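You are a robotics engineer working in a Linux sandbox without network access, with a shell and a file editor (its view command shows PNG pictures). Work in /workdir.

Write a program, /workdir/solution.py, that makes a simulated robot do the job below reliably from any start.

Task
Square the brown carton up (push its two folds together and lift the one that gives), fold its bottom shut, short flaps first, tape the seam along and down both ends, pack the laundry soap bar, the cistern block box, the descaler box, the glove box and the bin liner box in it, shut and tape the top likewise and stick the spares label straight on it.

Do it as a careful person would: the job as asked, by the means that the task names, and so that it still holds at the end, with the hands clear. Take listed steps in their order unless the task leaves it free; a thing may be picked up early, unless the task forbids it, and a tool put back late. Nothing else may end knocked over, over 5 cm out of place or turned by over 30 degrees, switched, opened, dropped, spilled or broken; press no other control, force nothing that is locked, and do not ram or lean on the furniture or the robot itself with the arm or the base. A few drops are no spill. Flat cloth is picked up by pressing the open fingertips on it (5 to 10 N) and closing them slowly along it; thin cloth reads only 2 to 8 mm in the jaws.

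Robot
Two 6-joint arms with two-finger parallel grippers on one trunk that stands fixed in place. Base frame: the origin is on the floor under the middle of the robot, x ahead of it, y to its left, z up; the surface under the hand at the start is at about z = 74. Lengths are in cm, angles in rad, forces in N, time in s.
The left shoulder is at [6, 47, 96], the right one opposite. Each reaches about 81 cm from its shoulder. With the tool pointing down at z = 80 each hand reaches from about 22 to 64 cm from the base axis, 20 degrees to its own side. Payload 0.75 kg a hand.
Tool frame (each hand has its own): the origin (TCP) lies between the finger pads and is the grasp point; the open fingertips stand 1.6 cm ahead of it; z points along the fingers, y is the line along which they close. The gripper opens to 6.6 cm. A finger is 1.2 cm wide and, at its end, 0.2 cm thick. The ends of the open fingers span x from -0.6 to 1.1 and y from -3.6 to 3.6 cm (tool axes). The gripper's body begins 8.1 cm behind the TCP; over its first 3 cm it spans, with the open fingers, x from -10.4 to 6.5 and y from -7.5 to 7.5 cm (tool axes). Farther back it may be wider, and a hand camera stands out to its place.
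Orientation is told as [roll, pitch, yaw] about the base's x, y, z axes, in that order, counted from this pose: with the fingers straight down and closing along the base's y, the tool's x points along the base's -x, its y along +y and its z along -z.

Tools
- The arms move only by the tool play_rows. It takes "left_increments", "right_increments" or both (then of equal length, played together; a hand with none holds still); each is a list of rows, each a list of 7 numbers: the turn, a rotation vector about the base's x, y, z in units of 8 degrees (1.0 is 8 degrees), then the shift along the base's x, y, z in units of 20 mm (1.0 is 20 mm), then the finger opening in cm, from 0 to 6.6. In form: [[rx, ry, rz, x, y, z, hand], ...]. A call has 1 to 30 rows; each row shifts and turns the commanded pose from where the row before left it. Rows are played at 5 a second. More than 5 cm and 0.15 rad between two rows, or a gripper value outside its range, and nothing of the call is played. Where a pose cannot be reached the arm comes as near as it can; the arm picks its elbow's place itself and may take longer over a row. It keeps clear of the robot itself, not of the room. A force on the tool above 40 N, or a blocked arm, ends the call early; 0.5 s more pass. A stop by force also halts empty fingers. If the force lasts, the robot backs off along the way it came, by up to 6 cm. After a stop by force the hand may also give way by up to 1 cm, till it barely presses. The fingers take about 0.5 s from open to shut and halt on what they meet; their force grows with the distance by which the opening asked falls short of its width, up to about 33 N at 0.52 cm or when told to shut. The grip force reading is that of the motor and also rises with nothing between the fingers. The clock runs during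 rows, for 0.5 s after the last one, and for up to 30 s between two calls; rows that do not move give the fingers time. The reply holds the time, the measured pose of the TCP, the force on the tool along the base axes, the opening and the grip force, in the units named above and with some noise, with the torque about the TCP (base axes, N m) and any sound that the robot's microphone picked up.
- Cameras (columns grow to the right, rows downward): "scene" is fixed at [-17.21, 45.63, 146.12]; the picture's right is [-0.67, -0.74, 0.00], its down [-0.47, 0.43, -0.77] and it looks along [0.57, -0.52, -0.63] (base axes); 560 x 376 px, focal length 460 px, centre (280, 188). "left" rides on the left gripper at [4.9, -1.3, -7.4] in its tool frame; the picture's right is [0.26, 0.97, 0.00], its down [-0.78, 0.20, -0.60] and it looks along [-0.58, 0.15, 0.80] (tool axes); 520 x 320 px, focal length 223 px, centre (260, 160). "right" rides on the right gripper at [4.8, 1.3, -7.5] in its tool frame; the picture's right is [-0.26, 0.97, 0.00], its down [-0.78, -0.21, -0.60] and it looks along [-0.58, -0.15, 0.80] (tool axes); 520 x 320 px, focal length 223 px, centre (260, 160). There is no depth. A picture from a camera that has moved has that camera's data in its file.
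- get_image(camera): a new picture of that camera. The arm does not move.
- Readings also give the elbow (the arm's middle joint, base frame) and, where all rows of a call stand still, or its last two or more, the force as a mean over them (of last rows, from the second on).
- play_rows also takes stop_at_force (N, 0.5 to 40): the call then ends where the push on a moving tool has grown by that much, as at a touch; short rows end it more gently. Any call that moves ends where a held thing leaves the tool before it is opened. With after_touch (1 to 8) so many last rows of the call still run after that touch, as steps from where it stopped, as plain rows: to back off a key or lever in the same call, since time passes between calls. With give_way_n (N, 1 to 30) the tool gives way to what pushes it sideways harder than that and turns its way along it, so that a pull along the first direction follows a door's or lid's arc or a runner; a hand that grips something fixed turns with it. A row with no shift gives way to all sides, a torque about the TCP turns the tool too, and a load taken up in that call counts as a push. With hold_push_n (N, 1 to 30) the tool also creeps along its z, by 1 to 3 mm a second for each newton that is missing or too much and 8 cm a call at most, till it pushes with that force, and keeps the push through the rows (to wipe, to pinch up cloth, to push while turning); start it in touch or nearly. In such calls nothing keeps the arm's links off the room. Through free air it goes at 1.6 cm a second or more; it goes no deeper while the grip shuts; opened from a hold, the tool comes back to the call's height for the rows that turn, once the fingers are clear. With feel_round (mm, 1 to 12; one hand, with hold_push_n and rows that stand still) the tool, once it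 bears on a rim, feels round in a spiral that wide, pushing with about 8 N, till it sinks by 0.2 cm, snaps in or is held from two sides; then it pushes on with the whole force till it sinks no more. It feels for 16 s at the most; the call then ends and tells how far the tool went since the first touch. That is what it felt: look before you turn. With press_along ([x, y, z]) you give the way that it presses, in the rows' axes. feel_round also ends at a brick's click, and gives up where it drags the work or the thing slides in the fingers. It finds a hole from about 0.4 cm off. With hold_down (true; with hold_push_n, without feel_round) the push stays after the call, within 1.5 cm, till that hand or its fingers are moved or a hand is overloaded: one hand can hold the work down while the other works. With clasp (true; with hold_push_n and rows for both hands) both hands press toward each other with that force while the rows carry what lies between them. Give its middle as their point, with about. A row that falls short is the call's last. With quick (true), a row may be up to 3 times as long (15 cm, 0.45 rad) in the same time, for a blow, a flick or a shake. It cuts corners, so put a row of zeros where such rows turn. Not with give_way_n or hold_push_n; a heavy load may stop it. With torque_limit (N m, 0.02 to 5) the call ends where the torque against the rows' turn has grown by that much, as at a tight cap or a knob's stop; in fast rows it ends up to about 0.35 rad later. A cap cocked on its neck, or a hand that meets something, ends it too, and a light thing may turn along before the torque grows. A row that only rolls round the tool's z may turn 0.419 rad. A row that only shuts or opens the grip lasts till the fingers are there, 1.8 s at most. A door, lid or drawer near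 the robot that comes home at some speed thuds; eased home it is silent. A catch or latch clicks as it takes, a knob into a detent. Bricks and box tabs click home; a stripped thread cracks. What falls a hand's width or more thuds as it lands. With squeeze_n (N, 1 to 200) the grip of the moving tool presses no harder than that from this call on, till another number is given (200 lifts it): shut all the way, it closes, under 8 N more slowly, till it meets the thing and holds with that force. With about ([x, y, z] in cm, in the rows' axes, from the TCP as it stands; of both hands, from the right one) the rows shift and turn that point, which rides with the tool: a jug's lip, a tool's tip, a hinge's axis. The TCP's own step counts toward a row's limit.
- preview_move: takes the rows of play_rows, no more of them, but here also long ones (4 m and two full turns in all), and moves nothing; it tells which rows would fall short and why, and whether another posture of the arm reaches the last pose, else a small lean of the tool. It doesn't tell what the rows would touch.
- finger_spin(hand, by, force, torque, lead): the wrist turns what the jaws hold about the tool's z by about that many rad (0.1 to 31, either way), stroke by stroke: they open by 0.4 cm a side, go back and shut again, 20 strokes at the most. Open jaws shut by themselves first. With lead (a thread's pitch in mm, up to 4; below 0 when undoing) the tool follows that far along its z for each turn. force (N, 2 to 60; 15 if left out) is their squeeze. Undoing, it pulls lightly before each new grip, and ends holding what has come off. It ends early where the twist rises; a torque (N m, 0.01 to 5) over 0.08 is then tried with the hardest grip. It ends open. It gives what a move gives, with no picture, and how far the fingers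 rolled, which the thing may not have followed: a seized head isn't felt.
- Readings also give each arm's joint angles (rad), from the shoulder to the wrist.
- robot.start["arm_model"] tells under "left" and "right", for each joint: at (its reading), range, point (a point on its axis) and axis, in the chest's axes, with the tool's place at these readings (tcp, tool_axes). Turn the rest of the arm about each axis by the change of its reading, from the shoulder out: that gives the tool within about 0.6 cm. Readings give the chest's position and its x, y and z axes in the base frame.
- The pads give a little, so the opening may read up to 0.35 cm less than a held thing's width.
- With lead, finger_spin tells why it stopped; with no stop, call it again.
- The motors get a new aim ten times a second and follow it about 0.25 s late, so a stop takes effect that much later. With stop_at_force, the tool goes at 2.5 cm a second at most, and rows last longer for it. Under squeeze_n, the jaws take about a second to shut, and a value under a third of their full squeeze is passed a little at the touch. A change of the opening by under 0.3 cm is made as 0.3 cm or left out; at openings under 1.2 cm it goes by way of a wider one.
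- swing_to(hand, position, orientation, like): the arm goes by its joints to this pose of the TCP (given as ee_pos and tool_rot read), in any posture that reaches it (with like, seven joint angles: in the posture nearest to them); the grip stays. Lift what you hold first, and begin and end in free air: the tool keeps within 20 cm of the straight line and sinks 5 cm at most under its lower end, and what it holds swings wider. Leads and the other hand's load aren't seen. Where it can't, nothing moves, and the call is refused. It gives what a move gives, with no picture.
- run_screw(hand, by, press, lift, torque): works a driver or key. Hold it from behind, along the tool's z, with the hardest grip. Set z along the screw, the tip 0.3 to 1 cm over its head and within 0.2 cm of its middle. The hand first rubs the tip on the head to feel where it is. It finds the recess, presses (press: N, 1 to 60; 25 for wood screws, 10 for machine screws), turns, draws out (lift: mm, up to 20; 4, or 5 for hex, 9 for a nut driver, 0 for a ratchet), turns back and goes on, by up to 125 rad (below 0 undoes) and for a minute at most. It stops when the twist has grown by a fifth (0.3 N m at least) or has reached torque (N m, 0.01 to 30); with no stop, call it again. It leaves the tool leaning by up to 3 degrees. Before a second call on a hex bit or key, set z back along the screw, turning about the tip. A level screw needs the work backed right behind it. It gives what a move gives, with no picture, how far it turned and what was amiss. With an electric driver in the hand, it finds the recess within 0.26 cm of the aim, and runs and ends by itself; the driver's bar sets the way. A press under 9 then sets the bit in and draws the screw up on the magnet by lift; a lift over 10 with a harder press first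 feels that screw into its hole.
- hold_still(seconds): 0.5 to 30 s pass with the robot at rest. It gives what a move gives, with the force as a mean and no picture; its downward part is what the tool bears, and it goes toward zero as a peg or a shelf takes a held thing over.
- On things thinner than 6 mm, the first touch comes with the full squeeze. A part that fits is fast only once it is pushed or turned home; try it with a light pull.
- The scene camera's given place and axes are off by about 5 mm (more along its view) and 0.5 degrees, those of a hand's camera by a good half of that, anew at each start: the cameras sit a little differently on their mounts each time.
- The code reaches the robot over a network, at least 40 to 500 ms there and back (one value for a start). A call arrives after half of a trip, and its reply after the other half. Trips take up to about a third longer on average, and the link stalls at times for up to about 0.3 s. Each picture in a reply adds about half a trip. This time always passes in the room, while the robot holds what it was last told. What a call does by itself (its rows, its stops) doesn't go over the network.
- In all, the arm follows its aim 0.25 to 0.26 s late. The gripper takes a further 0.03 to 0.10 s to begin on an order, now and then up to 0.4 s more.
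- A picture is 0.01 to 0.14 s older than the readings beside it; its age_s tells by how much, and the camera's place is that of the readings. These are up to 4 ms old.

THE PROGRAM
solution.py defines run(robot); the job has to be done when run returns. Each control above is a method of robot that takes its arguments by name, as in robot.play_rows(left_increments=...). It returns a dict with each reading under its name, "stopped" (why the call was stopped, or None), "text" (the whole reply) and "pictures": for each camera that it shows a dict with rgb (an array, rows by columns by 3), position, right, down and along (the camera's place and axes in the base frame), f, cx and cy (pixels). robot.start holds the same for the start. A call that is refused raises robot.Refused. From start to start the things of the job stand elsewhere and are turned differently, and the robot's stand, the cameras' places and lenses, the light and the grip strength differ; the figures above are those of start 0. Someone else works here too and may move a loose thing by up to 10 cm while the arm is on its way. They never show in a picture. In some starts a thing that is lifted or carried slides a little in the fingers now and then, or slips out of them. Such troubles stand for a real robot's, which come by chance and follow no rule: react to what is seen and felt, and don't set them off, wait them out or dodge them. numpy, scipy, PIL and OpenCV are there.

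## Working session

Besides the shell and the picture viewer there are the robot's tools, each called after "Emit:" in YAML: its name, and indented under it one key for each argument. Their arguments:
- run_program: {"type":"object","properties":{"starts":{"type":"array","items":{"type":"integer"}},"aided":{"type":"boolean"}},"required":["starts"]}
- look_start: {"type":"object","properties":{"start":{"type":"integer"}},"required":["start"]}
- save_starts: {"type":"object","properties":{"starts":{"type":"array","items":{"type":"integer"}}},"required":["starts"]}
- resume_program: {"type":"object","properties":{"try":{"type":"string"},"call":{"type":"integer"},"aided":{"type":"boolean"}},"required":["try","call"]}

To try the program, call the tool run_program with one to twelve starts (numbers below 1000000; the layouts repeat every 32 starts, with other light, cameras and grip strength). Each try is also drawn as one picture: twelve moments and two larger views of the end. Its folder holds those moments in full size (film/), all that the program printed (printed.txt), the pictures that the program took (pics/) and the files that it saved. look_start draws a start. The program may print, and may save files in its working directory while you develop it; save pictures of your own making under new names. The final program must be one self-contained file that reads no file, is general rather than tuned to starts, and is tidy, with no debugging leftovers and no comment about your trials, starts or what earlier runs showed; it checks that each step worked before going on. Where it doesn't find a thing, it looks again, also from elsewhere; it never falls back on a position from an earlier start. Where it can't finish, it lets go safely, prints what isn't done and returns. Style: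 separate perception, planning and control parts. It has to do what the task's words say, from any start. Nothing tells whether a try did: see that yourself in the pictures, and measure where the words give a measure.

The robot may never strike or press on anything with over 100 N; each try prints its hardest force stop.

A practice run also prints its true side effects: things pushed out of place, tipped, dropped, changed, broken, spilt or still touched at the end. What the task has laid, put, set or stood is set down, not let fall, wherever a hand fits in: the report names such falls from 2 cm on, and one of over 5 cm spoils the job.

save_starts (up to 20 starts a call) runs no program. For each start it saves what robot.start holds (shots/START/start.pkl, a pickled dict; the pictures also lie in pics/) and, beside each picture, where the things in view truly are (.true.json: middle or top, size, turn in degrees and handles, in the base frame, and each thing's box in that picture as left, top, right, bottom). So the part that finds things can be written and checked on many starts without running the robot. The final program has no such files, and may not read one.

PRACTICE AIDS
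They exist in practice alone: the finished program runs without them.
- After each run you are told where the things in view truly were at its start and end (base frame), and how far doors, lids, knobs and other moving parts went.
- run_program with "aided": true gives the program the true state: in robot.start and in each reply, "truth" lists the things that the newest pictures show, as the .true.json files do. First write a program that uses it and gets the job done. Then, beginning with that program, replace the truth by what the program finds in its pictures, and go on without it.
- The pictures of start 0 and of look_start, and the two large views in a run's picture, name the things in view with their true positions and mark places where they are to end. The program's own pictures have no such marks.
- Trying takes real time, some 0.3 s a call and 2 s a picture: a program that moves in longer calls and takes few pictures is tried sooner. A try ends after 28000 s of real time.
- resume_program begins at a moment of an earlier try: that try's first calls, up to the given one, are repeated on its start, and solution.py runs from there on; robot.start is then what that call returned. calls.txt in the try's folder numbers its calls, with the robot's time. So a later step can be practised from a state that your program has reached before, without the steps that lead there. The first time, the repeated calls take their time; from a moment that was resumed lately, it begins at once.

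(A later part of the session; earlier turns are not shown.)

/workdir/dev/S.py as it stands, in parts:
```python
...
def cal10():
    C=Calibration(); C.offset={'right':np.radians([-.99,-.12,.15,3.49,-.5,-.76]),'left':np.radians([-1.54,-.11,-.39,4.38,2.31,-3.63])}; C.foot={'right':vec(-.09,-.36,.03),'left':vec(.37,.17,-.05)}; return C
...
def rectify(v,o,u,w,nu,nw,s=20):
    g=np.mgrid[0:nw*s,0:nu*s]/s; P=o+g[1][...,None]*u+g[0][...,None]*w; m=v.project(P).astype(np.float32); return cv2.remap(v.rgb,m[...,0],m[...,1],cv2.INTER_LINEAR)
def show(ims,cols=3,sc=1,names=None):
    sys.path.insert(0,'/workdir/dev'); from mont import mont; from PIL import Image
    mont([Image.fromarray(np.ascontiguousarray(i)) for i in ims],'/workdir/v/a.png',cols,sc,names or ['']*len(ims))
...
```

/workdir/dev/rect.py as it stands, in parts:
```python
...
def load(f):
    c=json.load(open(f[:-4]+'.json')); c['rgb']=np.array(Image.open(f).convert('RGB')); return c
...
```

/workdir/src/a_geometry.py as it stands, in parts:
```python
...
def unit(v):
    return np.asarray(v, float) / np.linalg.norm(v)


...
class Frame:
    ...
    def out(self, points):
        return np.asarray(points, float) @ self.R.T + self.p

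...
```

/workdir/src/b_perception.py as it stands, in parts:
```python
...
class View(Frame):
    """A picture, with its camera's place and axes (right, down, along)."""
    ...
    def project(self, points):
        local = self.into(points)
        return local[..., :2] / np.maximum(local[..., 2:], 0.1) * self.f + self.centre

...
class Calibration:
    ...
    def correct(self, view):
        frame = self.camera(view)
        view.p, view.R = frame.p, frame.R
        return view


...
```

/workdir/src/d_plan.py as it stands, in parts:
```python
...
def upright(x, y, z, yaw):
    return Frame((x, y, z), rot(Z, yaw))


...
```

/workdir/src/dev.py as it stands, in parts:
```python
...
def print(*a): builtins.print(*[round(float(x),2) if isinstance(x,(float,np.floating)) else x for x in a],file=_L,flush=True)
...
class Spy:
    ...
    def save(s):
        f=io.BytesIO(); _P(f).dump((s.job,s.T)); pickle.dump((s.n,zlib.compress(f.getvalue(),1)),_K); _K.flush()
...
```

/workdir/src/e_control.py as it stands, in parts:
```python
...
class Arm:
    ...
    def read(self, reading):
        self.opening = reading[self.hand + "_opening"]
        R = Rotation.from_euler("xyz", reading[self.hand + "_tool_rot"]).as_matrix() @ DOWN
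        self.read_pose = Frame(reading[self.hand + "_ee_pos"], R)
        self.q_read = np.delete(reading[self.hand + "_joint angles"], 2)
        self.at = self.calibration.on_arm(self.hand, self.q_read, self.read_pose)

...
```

```bash
cd /workdir && dev/l 190; dev/v 4 .7 left
```

```text
/workdir/runs/086_start10 541 1185.5 s get_image
[40.93  1.58 85.05]
517 (0, 5, 25, 0) [('label', [40.1, 1.7, 88.0], -95.0, 34)] 0.0 [ 0.1 -0.1  0.1] [ 0.1 -0.1  0.2]
520 (0, 3, 25, 0) [('label', [40.6, 1.6, 86.9], -94.0, 20)] 0.0 [ 0.  -0.1  0. ] [ 0.1 -0.1  0.2]
523 (0, 1.5, 25, 0) [('label', [40.7, 1.6, 86.2], -94.0, 8)] 0.0 [-0.1 -0.1  0. ] [ 0.1 -0.1  0.2]
526 (0, 0.7, 25, 0) [('label', [40.7, 1.6, 85.8], -94.0, 0)] 0.0 [-0.1 -0.1  0.1] [ 0.2 -0.1  0.2]
530 press [('label', [40.6, 1.5, 85.8], -94.0, 0)] 0.0 [-0.1 -0.2  0.1] [ 1.5 -1.1 -0.2]
533 open [('label', [40.4, 1.5, 85.4], -94.0, 0)] 1.48 [-0.1 -0.2  0. ] [ 1.3 -1.  -0.2]
536 away [('label', [40.4, 1.5, 85.1], -94.0, 0)] 1.48 [-0.1  0.  -0.3] [ 1.2 -1.  -0.2]
540 wiped [('label', [39.9, 1.6, 85.1], -94.0, 0)] 1.48 [-0.1  0.  -0.3] [ 0.  -0.  -0.4]
/workdir/runs/086_start10 8
```

View /workdir/v/a.png

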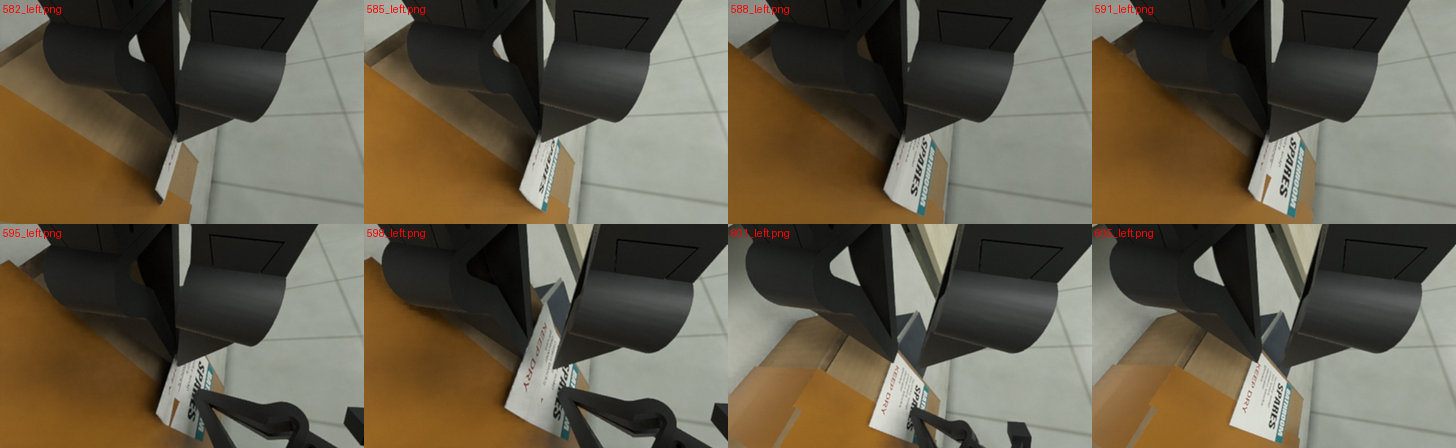

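```bash
cd /workdir && python3 - <<'E'
exec(open('/workdir/dev/S.py').read())
D,T=pickle.load(open('/workdir/runs/040_start10/views.pkl','rb')); V=[cal10().correct(View(n,p,q)) for n,q,p in D]
F=upright(72.2,-28.6,74,-9); o=[]
for v in V:
    c=v.project(F.out((0,0,13))); 
    if 60<c[0]<500 and 30<c[1]<300: o.append((np.linalg.norm(v.p-F.p)/v.f,rectify(v,F.out((5,21,27)),-F.R[:,1],F.R@unit((-14,0,-26.4)),42,30,16)))
o.sort(key=lambda a:a[0]); from PIL import Image
Image.fromarray(np.hstack([a[1] for a in o[:2]])).save('v/b.png')
E
```

```text
(no output)
```

View /workdir/v/b.png

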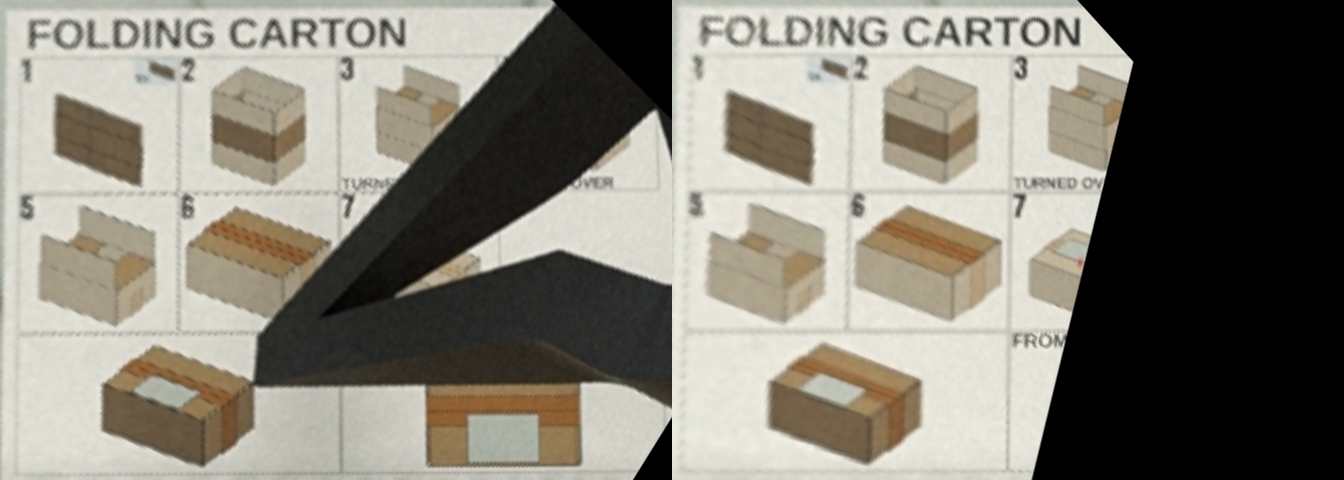

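```bash
cd /workdir && cat >> dev/S.py <<'E'
def start_views(n):
    s=pickle.load(open(f'/workdir/shots/{n}/start.pkl','rb'))
    return {c:View(c,p,None if c=='scene' else np.delete(s[c+'_joint angles'],2)) for c,p in s['pictures'].items()}
E
python3 - <<'E'
exec(open('/workdir/dev/S.py').read())
show([start_views(n)['scene'].rgb for n in range(32)],6,.47,[str(n) for n in range(32)])
print(np.array([start_views(n)['scene'].p for n in range(32)]).round().astype(int).tolist())
S=[pickle.load(open(f'/workdir/shots/{n}/start.pkl','rb')) for n in range(32)]
for k in ('left_ee_pos','right_ee_pos'): A=np.array([s[k] for s in S]); print(k,A.min(0),A.max(0))
E
```

```text
[[-17, 46, 146], [24, -79, 148], [6, -61, 157], [7, -100, 172], [34, -78, 150], [3, -31, 165], [-29, -66, 179], [14, -56, 163], [19, -78, 145], [26, 76, 147], [10, -66, 162], [-25, -67, 188], [-8, -39, 166], [-68, 112, 200], [-13, -51, 196], [20, -75, 147], [19, 68, 140], [-21, 35, 163], [19, -69, 196], [0, -82, 191], [15, 85, 144], [29, 79, 142], [-1, 86, 150], [24, -86, 138], [12, -68, 150], [7, -80, 141], [19, -82, 150], [-25, -60, 192], [19, -71, 162], [-59, -161, 209], [10, -79, 146], [22, -89, 142]]
left_ee_pos [27.72  3.51 95.17] [ 46.26  74.16 108.17]
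right_ee_pos [ 26.2  -36.14  97.52] [ 47.84  -1.02 108.03]
```

View /workdir/v/a.png

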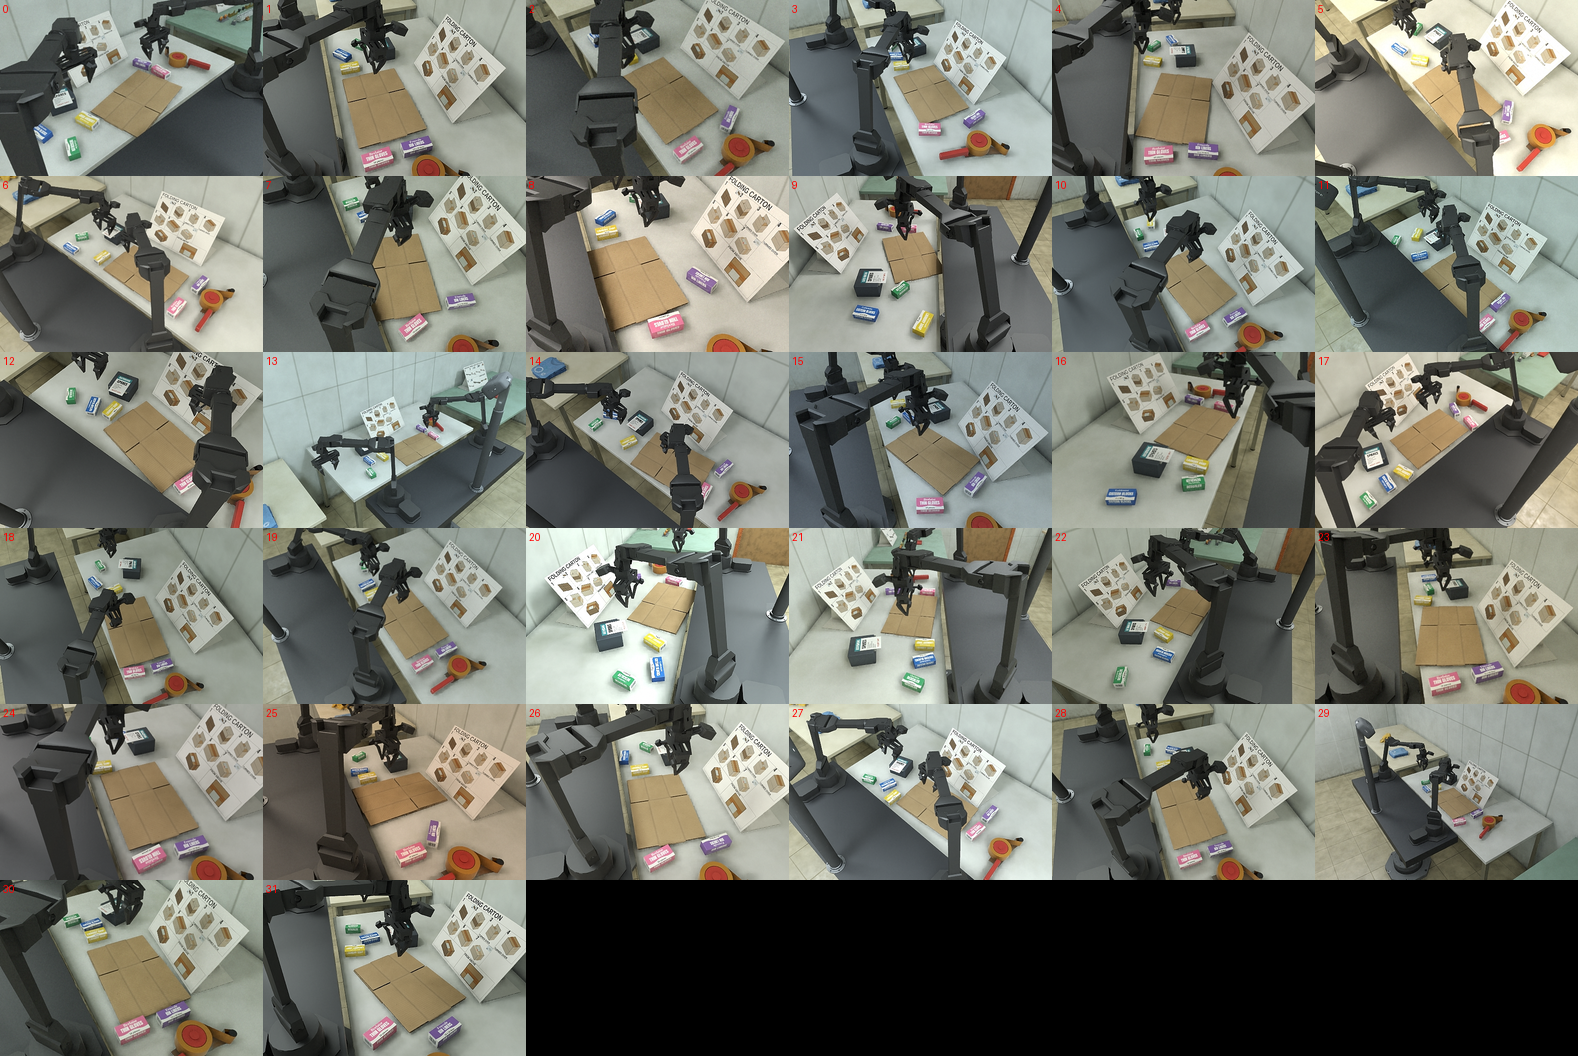

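```bash
cd /workdir && sed -n '/^def run(robot)/,/^_run=run/p' runs/040_start10/solution.py | head -30; grep -A8 '^def gaze' runs/040_start10/solution.py
```

```text
def run(robot):
    r,w,b=begin(robot); D=[]
    w.obstacles=lambda ig:[span((15,-80,60),(90,80,84)),span((56,-50,60),(90,12,102))]
    M={}
    for h in HANDS:
        v=View(robot.start['pictures'][h]); T=b.arm[h].at; M[h]=Frame(T.into(v.p),T.R.T@v.R)
        b.travel(h,[Pose(vec(30,0,102)+52*SIDE[h],DOWN,OPEN)])
    D.append(('scene',None,pic(r)))
    for h in HANDS:
        s=SIDE[h][1]
        for eye,t,spin in[((34,46*s,106),(42,38*s,74),0),((48,42*s,104),(42,30*s,74),70*s),((32,28*s,108),(42,28*s,74),-60*s),((44,22*s,104),(44,24*s,74),0),((30,12*s,106),(42,14*s,74),40*s),((38,0,110),(42,-5,74),0),((46,4*s,106),(44,18*s,74),-50*s),((38,-2,106),(64,-15,84),0),((42,6*s,98),(64,-15,84),50*s),((34,20*s,100),(60,-10,84),-40*s),((46,32*s,100),(44,-5*s,78),0),((28,36*s,96),(55,15*s,78),80*s)]:
            try: b.travel(h,[gaze(M[h],h,vec(*eye),vec(*t),spin)])
            except Failure as e: print(h,eye,e); continue
            D.append((h,b.arm[h].q_read,pic(r,h))); print(h,eye,b.arm[h].q_read)
        b.travel(h,[Pose(vec(30,0,102)+52*SIDE[h],DOWN,OPEN)])
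    pickle.dump((D,r.T),open('views.pkl','wb'))

_run=run
def run(robot):
    import traceback
    try: _run(robot)
    except Exception as e: print('EXC',repr(e),[(f.name,f.lineno) for f in traceback.extract_tb(e.__traceback__)[1:]])
def gaze(mount,hand,eye,target,spin):
    a=unit(target-eye); out=unit((eye-shoulder(hand))*(1,1,0))+Z
    V=tool_axes(a,rot(a,spin)@-out); c=mount.R@unit((0,-.3,1)); R=V@tool_axes(c,X).T
    return Pose(eye-R@mount.p,R,OPEN)
def run(robot):
    r,w,b=begin(robot); D=[]
    w.obstacles=lambda ig:[span((15,-80,60),(90,80,84)),span((56,-50,60),(90,12,102))]
    M={}
    for h in HANDS:
```

```bash
cd /workdir && ls . src dev && wc -l src/* && cat src/a_*.py src/b_*.py
```

```text
.:
dev
pics
runs
shots
solution.py
src
start0
v

dev:
S.py
armfit.py
b
batest.py
calfit.py
calfit2.py
camerr.py
clear.py
dry
ed.py
l
mont.py
rect.py
v
z

src:
a_geometry.py
b_perception.py
c_travel.py
d_plan.py
dev.py
devend.py
e_control.py
exp.py
f_job.py
lib0.py
x0.py
  257 src/a_geometry.py
  160 src/b_perception.py
  118 src/c_travel.py
  293 src/d_plan.py
  105 src/dev.py
    6 src/devend.py
  183 src/e_control.py
   10 src/exp.py
  204 src/f_job.py
  221 src/lib0.py
   48 src/x0.py
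 1605 total
"""Erect a flat carton, tape its bottom, pack it, tape its top and label it.

Parts, in order: geometry, arm model, perception, planning, control, the job.
Lengths are in cm, angles in degrees unless they are joint angles.
"""
from collections import namedtuple
from functools import partial
from itertools import product

import cv2
import numpy as np
from scipy import ndimage, optimize, sparse
from scipy.sparse import csgraph
from scipy.spatial.distance import cdist
from scipy.spatial.transform import Rotation

# ======================================================================
# Geometry
# ======================================================================

X, Y, Z = np.eye(3)
DOWN = np.diag([-1.0, 1.0, -1.0])
HANDS = ("left", "right")
SIDE = {"left": Y, "right": -Y}
OTHER = {"left": "right", "right": "left"}
OPEN = 6.6
TIP = 1.6

Pose = namedtuple("Pose", "p R grip push", defaults=[np.zeros(3)])


class Failure(Exception):
    """A step of the job could not be done."""


class Stopped(Failure):
    """A move ended early."""


def vec(*values):
    return np.array(values, float)


def unit(v):
    return np.asarray(v, float) / np.linalg.norm(v)


def sind(a):
    return np.sin(np.radians(a))


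def cosd(a):
    return np.cos(np.radians(a))


def heading(v):
    return np.degrees(np.arctan2(v[1], v[0]))


def wrap(angle, period=360.0):
    return (angle + period / 2) % period - period / 2


def from_rotvec(w):
    return cv2.Rodrigues(np.asarray(w, float))[0]


def to_rotvec(R):
    return Rotation.from_matrix(R).as_rotvec()


def rot(axis, angle):
    return from_rotvec(unit(axis) * np.radians(angle))


def tool_axes(z, x):
    """Tool orientation with the fingers along z and the camera's side toward x."""
    z = unit(z)
    x = unit(x - z * (x @ z))
    return np.column_stack([x, np.cross(z, x), z])


def shifted(pose, by, grip=None):
    return Pose(pose.p + by, pose.R, pose.grip if grip is None else grip)


def line(a, b, step=1.5, turn=0.08):
    """Poses from a (left out) to b."""
    w = to_rotvec(b.R @ a.R.T)
    n = int(np.ceil(max(np.linalg.norm(b.p - a.p) / step, np.linalg.norm(w) / turn,
                        np.linalg.norm(b.push - a.push) / 4, 1e-6)))
    return [Pose(a.p + (b.p - a.p) * t, from_rotvec(w * t) @ a.R, b.grip, a.push + (b.push - a.push) * t)
            for t in np.arange(1, n + 1) / n]


def sweep(pose_at, keys, step=1.0, turn=0.08):
    """Poses of pose_at(*key) as its arguments run evenly through the keys."""
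    path = [pose_at(*keys[0])]
    for a, b in zip(keys, keys[1:]):
        a, b = vec(*a), vec(*b)
        middle, end = pose_at(*(a + b) / 2), pose_at(*b)
        n = len(line(path[-1], middle, step, turn)) + len(line(middle, end, step, turn))
        path += [pose_at(*(a + (b - a) * t)) for t in np.arange(1, n + 1) / n]
    return path


def sweep_both(pose_at, keys, step=1.0, turn=0.08):
    """The same for both hands, in step; pose_at takes the hand first."""
    keys = np.array(keys, float)
    even = [keys[0]]
    for a, b in zip(keys, keys[1:]):
        n = max(len(sweep(partial(pose_at, hand), (a, b), step, turn)) for hand in HANDS)
        even += list(np.linspace(a, b, n)[1:])
    return {hand: [pose_at(hand, *key) for key in even] for hand in HANDS}


def gauss_newton(residuals, values, step=1e-3):
    """One step toward the least sum of squares."""
    now = residuals(values)
    slopes = np.column_stack([(residuals(values + d) - now) / step for d in np.eye(len(values)) * step])
    return values - np.linalg.lstsq(slopes, now, rcond=None)[0]


class Frame:
    """A place and three axes."""

    def __init__(self, p, R):
        self.p, self.R = np.asarray(p, float), np.asarray(R, float)

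    @property
    def yaw(self):
        return heading(self.R[:, 0])

    def out(self, points):
        return np.asarray(points, float) @ self.R.T + self.p

    def into(self, points):
        return (np.asarray(points, float) - self.p) @ self.R

    def pose(self, local):
        return Pose(self.out(local.p), self.R @ local.R, local.grip, self.R @ local.push)


class Block(Frame):
    """A box, given by its middle, axes and size."""

    def __init__(self, p, R, size):
        super().__init__(p, R)
        self.size = np.asarray(size, float)

    @property
    def top(self):
        return self.p[2] + np.abs(self.R[2]) @ self.size / 2

    def distance(self, points):
        d = np.abs(self.into(points)) - self.size / 2
        return np.linalg.norm(np.maximum(d, 0), axis=-1) + np.minimum(d.max(axis=-1), 0)

    def surface(self, spacing=2.5):
        ticks = [np.linspace(-1, 1, int(np.ceil(s / spacing)) + 1) for s in self.size]
        grid = np.stack(np.meshgrid(*ticks), -1).reshape(-1, 3)
        return self.out(grid[np.abs(grid).max(1) == 1] * self.size / 2)


def span(low, high):
    """The upright block between two corners."""
    low, high = vec(*low), vec(*high)
    return Block((low + high) / 2, np.eye(3), high - low)


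# ======================================================================
# Arm model
# ======================================================================

UPPER_ARM, FOREARM, HAND_LENGTH, ELBOW_OFFSET = 30.58, 30.0, 20.0, 0.196
REACH = 59.4
JOINT_LOW = vec(-3.0, -1.75, 0.1, -2.92, -1.74, -2.92)
JOINT_HIGH = vec(3.0, 1.18, 3.0, 2.92, 2.11, 2.92)
FRICTION_LAG = np.radians([0.17, 0.56, 0.45, 0.2, 0.22, 0.18])
GRAVITY_SAG = np.radians([0.0, 0.92, 0.8, 1.0, 1.05, 0.0]) / 50
STIFFNESS = 100 * vec(43, 265, 227, 78, 37, 10.4)
FLANGE = np.array([[0.0, 0, 1], [0, 1, 0], [-1, 0, 0]])

GRIPPER_BODY = np.vstack([span(low, high).surface() for low, high in (
    ((-2.5, -7.5, -9.9), (2.5, 7.5, -7.4)),
    ((4.5, -2.5, -8.8), (6.5, 2.5, -6.6)),
    ((-11.5, -2.3, -14.2), (-6.5, 2.3, -10.1)),
    ((-3.5, -3.5, -22.4), (3.5, 3.5, -9.9)))])
FINGER = np.array([(s * w, y, TIP - d) for s in (-1, 1) for d, w, t in (
    (0, 0.5, 0.2), (1.5, 1.0, 0.9), (3, 1.5, 1.6), (5, 2.1, 2.5), (7, 2.5, 2.5)) for y in (0, t)])


def gripper_points(grip):
    finger = FINGER + Y * grip / 2
    return np.vstack([finger, finger * (1, -1, 1), GRIPPER_BODY])


def shoulder(hand):
    return vec(6, 0, 96) + 47 * SIDE[hand]


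def forward(hand, q):
    """TCP, tool axes, and each joint's point and axis."""
    sign = -SIDE[hand][1]
    waist = from_rotvec(Z * sign * q[0])
    fore = waist @ from_rotvec(Y * (q[1] + q[2] - np.pi / 2))
    rolled = fore @ from_rotvec(X * sign * q[3])
    R = rolled @ from_rotvec(Y * q[4]) @ from_rotvec(X * sign * q[5]) @ FLANGE
    base = shoulder(hand)
    elbow = base + waist @ from_rotvec(Y * (q[1] + ELBOW_OFFSET)) @ Z * UPPER_ARM
    wrist = elbow + fore[:, 0] * FOREARM
    points = np.array([base, base, elbow, wrist, wrist, wrist])
    axes = np.array([sign * Z, waist[:, 1], waist[:, 1], sign * fore[:, 0], rolled[:, 1], sign * R[:, 2]])
    return wrist + HAND_LENGTH * R[:, 2], R, points, axes


def postures(hand, pose):
    """All joint angles that reach the pose."""
    sign = -SIDE[hand][1]
    w = pose.p - HAND_LENGTH * pose.R[:, 2] - shoulder(hand)
    dist = np.linalg.norm(w)
    if not 12 < dist < REACH:
        return []
    waist, rise = np.arctan2(w[1], w[0]), np.arcsin(w[2] / dist)
    at_shoulder = np.arccos((UPPER_ARM ** 2 + dist ** 2 - FOREARM ** 2) / (2 * UPPER_ARM * dist))
    pitch = np.arccos((FOREARM ** 2 + dist ** 2 - UPPER_ARM ** 2) / (2 * FOREARM * dist)) - rise
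    lift = np.pi / 2 - rise - at_shoulder - ELBOW_OFFSET
    W = (from_rotvec(Z * waist) @ from_rotvec(Y * pitch)).T @ pose.R @ FLANGE.T
    found = [vec(sign * waist, lift, pitch + np.pi / 2 - lift,
                 sign * np.arctan2(f * W[1, 0], -f * W[2, 0]),
                 f * np.arccos(np.clip(W[0, 0], -1, 1)),
                 sign * np.arctan2(f * W[0, 1], f * W[0, 2])) for f in (1, -1)]
    return [q for q in found if (q > JOINT_LOW).all() and (q < JOINT_HIGH).all()]


def track(hand, path, q):
    """Joint angles along a path that begins near q; None if the arm cannot follow it."""
    joints = []
    for pose in path:
        near = [n for n in postures(hand, pose) if np.abs(n - q).max() < 0.7]
        if not near:
            return None
        q = near[0]
        joints.append(q)
    return joints


def entries(hand, path):
    """The postures at the path's first pose from which all of it can be followed."""
    return [q for q in postures(hand, path[0]) if track(hand, path, q)]


def ease(hand, path):
    """How far (rad) the best way of following a path stays from the joints' ends and from a straight wrist."""
    runs = [np.array(run) for q in postures(hand, path[0]) if (run := track(hand, path, q))]
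    return max((min((run - JOINT_LOW).min(), (JOINT_HIGH - run).min(), np.abs(run[:, 4]).min()) for run in runs),
               default=-1.0)


# ======================================================================
# Perception: cameras
# ======================================================================

class View(Frame):
    """A picture, with its camera's place and axes (right, down, along)."""

    def __init__(self, name, picture, q):
        axes = np.column_stack([picture["right"], picture["down"], picture["along"]])
        super().__init__(picture["position"], Rotation.from_matrix(axes).as_matrix())
        self.name, self.q, self.given = name, q, Frame(self.p, self.R)
        self.rgb, self.f = np.asarray(picture["rgb"], np.uint8), picture["f"]
        self.centre = vec(picture["cx"], picture["cy"]) - 0.5

    def project(self, points):
        local = self.into(points)
        return local[..., :2] / np.maximum(local[..., 2:], 0.1) * self.f + self.centre

    def rays(self, pixels):
        flat = (np.asarray(pixels, float) - self.centre) / self.f
        return np.concatenate([flat, np.ones_like(flat[..., :1])], -1) @ self.R.T

    def at_height(self, pixels, z):
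        rays = self.rays(pixels)
        return self.p + rays * (z - self.p[2]) / np.minimum(rays[..., 2:], -0.02)


class Calibration:
    """How the arms and cameras differ from their readings.

    For each camera: the shift and turn of its mount; for those on an arm also the
    shift of the arm's foot and the offsets of its joints.
    """

    SPREAD = np.array([
        *[[0.2, 0.2, 0.4] + [0.004] * 3 + [0.4, 0.4, 0.08] + [0.015, 0.005, 0.008, 0.05, 0.025, 0.045]] * 2,
        [0.4, 0.4, 0.7] + [0.007] * 3 + [0.0] * 9])

    def __init__(self, values=None):
        table = np.zeros(self.SPREAD.shape)
        if values is not None:
            table[self.SPREAD > 0] = values * self.SPREAD[self.SPREAD > 0]
        rows = dict(zip((*HANDS, "scene"), table))
        self.mount = {name: Frame(row[:3], from_rotvec(row[3:6])) for name, row in rows.items()}
        self.foot = {hand: rows[hand][6:9] for hand in HANDS}
        self.offset = {hand: rows[hand][9:] for hand in HANDS}

    def on_arm(self, hand, q, frame):
        """Where a frame that rides on the tool truly is, at these joint readings."""
        read, true = Frame(*forward(hand, q)[:2]), Frame(*forward(hand, q + self.offset[hand])[:2])
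        return Frame(true.out(read.into(frame.p)) + self.foot[hand], true.R @ read.R.T @ frame.R)

    def camera(self, view):
        frame = self.on_arm(view.name, view.q, view.given) if view.name in HANDS else view.given
        return Frame(frame.out(self.mount[view.name].p), frame.R @ self.mount[view.name].R)

    def correct(self, view):
        frame = self.camera(view)
        view.p, view.R = frame.p, frame.R
        return view


def finger_mask(views):
    """The part of a hand camera's pictures that stays dark whatever it looks at."""
    brightest = np.percentile([cv2.blur(view.rgb.max(2), (3, 3)) for view in views], 90, axis=0)
    return ndimage.binary_dilation(brightest < 0.5 * np.percentile(brightest, 75), iterations=4)


def features(view, hidden):
    gray = cv2.resize(cv2.cvtColor(view.rgb, cv2.COLOR_RGB2GRAY), None, fx=2, fy=2, interpolation=cv2.INTER_CUBIC)
    free = None if hidden is None else np.kron(~hidden, np.ones((2, 2))).astype(np.uint8)
    keys, words = cv2.SIFT_create(1500, contrastThreshold=0.025, enable_precise_upscale=True).detectAndCompute(gray, free)
    if not keys:
        return np.zeros((0, 2)), np.zeros((0, 128))
    return (np.array([k.pt for k in keys]) - 0.5) / 2, np.sqrt(words / words.sum(1, keepdims=True))


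def match(a, b, found_a, found_b, slack):
    """Pairs of features that look alike and whose rays nearly meet ahead of both cameras."""
    ra, rb = (r / np.linalg.norm(r, axis=1, keepdims=True) for r in (a.rays(found_a[0]), b.rays(found_b[0])))
    if min(len(ra), len(rb)) < 2:
        return []
    base = unit(b.p - a.p)
    na, nb = np.cross(base, ra), np.cross(base, rb)
    scale = np.hypot(np.linalg.norm(na, axis=1)[:, None], np.linalg.norm(nb, axis=1))
    meets = (np.abs(na @ rb.T) < slack * scale) & (na @ nb.T > 0) & ((ra @ base)[:, None] - rb @ base > -slack)
    unlike = np.sqrt(np.maximum(2 - 2 * found_a[1] @ found_b[1].T, 0))
    unlike[~meets] = 0.62
    best, second = unlike.argmin(1), np.partition(unlike, 1, axis=1)[:, 1]
    return [(i, j) for i, j in enumerate(best)
            if unlike[i, j] < min(0.45, 0.8 * second[i]) and unlike[:, j].argmin() == i]


class Tracks:
    """Spots that are seen in several views."""

    def __init__(self, views, found, slack, chained):
        self.views = views
        pixels = np.vstack([f[0] for f in found])
        owner = np.concatenate([np.full(len(f[0]), k) for k, f in enumerate(found)])
        first = np.searchsorted(owner, range(len(views)))
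        pairs = np.array([(first[a] + i, first[b] + j) for a in range(len(views)) for b in range(a)
                          if np.linalg.norm(views[a].p - views[b].p) > 2
                          for i, j in match(views[a], views[b], found[a], found[b], slack)], int).reshape(-1, 2)
        members, self.track = pairs.ravel(), np.arange(pairs.size) // 2
        if chained:
            links = sparse.coo_matrix((np.ones(len(pairs)), pairs.T), shape=(len(owner),) * 2)
            members = np.unique(pairs)
            self.track = np.unique(csgraph.connected_components(links)[1][members], return_inverse=True)[1]
        self.owner, self.pixels = owner[members], pixels[members]
        self.focal = np.array([view.f for view in views])[self.owner]
        self.flat = (self.pixels - np.array([view.centre for view in views])[self.owner]) / self.focal[:, None]
        self.range = np.full(len(members), 40.0)
        self.sum = sparse.csr_matrix((np.ones(len(members)), (self.track, np.arange(len(members)))))

    def errors(self, cameras):
        """By how many pixels each sighting misses the place where its track's rays meet."""
        p, R = np.array([c.p for c in cameras])[self.owner], np.array([c.R for c in cameras])[self.owner]
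        normals = R[:, :, :2] - R[:, :, 2:] * self.flat[:, None, :]
        weighted = normals @ normals.transpose(0, 2, 1) / self.range[:, None, None] ** 2
        left = (self.sum @ weighted.reshape(-1, 9)).reshape(-1, 3, 3) + 1e-12 * np.eye(3)
        self.points = np.linalg.solve(left, (self.sum @ np.einsum("nij,nj->ni", weighted, p))[..., None])[..., 0]
        local = np.einsum("ni,nij->nj", self.points[self.track] - p, R)
        self.depth = np.maximum(local[:, 2], 5.0)
        return (local[:, :2] / self.depth[:, None] - self.flat) * self.focal[:, None]

    def misses(self, cameras):
        """For each sighting, the error of its whole track; endless for spots too near or too far."""
        self.errors(cameras)
        self.range = self.depth
        squares = (self.errors(cameras) ** 2).sum(1) + 1e9 * ((self.depth < 12) | (self.depth > 400))
        return np.sqrt(self.sum @ squares / (np.bincount(self.track) - 1))[self.track]


def calibrate(views, hidden):
    """The calibration under which the views agree best, and how many sightings each camera has in it."""
    found = [features(view, hidden.get(view.name)) for view in views]
    values = np.zeros(np.count_nonzero(Calibration.SPREAD))

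    def cameras(v):
        calibration = Calibration(v)
        return [calibration.camera(view) for view in views]

    for slack, chained, tolerances in ((0.11, False, (16, 10, 6, 4, 2.5, 1.5)), (0.012, False, (1.5, 1)),
                                       (0.005, True, (1.5, 1, 1, 0.8, 0.8))):
        tracks = Tracks([Calibration(values).correct(view) for view in views], found, slack, chained)
        for tolerance in tolerances:
            miss = tracks.misses(cameras(values))
            scale = (1 / (1 + (miss / tolerance) ** 2) / tolerance)[:, None]
            values = gauss_newton(lambda v: np.r_[(tracks.errors(cameras(v)) * scale).ravel(), v], values)
    good = np.array([view.name for view in views])[tracks.owner[miss < 1]]
    return Calibration(values), {hand: np.sum(good == hand) for hand in HANDS}, tracks, miss


Item = namedtuple("Item", "size hand")
ITEMS = {"laundry soap bar": Item((9.5, 5.2, 3.4), "left"), "cistern block box": Item((9.8, 5.0, 3.0), "left"),
         "descaler box": Item((8.2, 4.4, 3.6), "left"), "glove box": Item((10.5, 5.0, 3.8), "right"),
         "bin liner box": Item((11.0, 4.4, 4.0), "right")}
```

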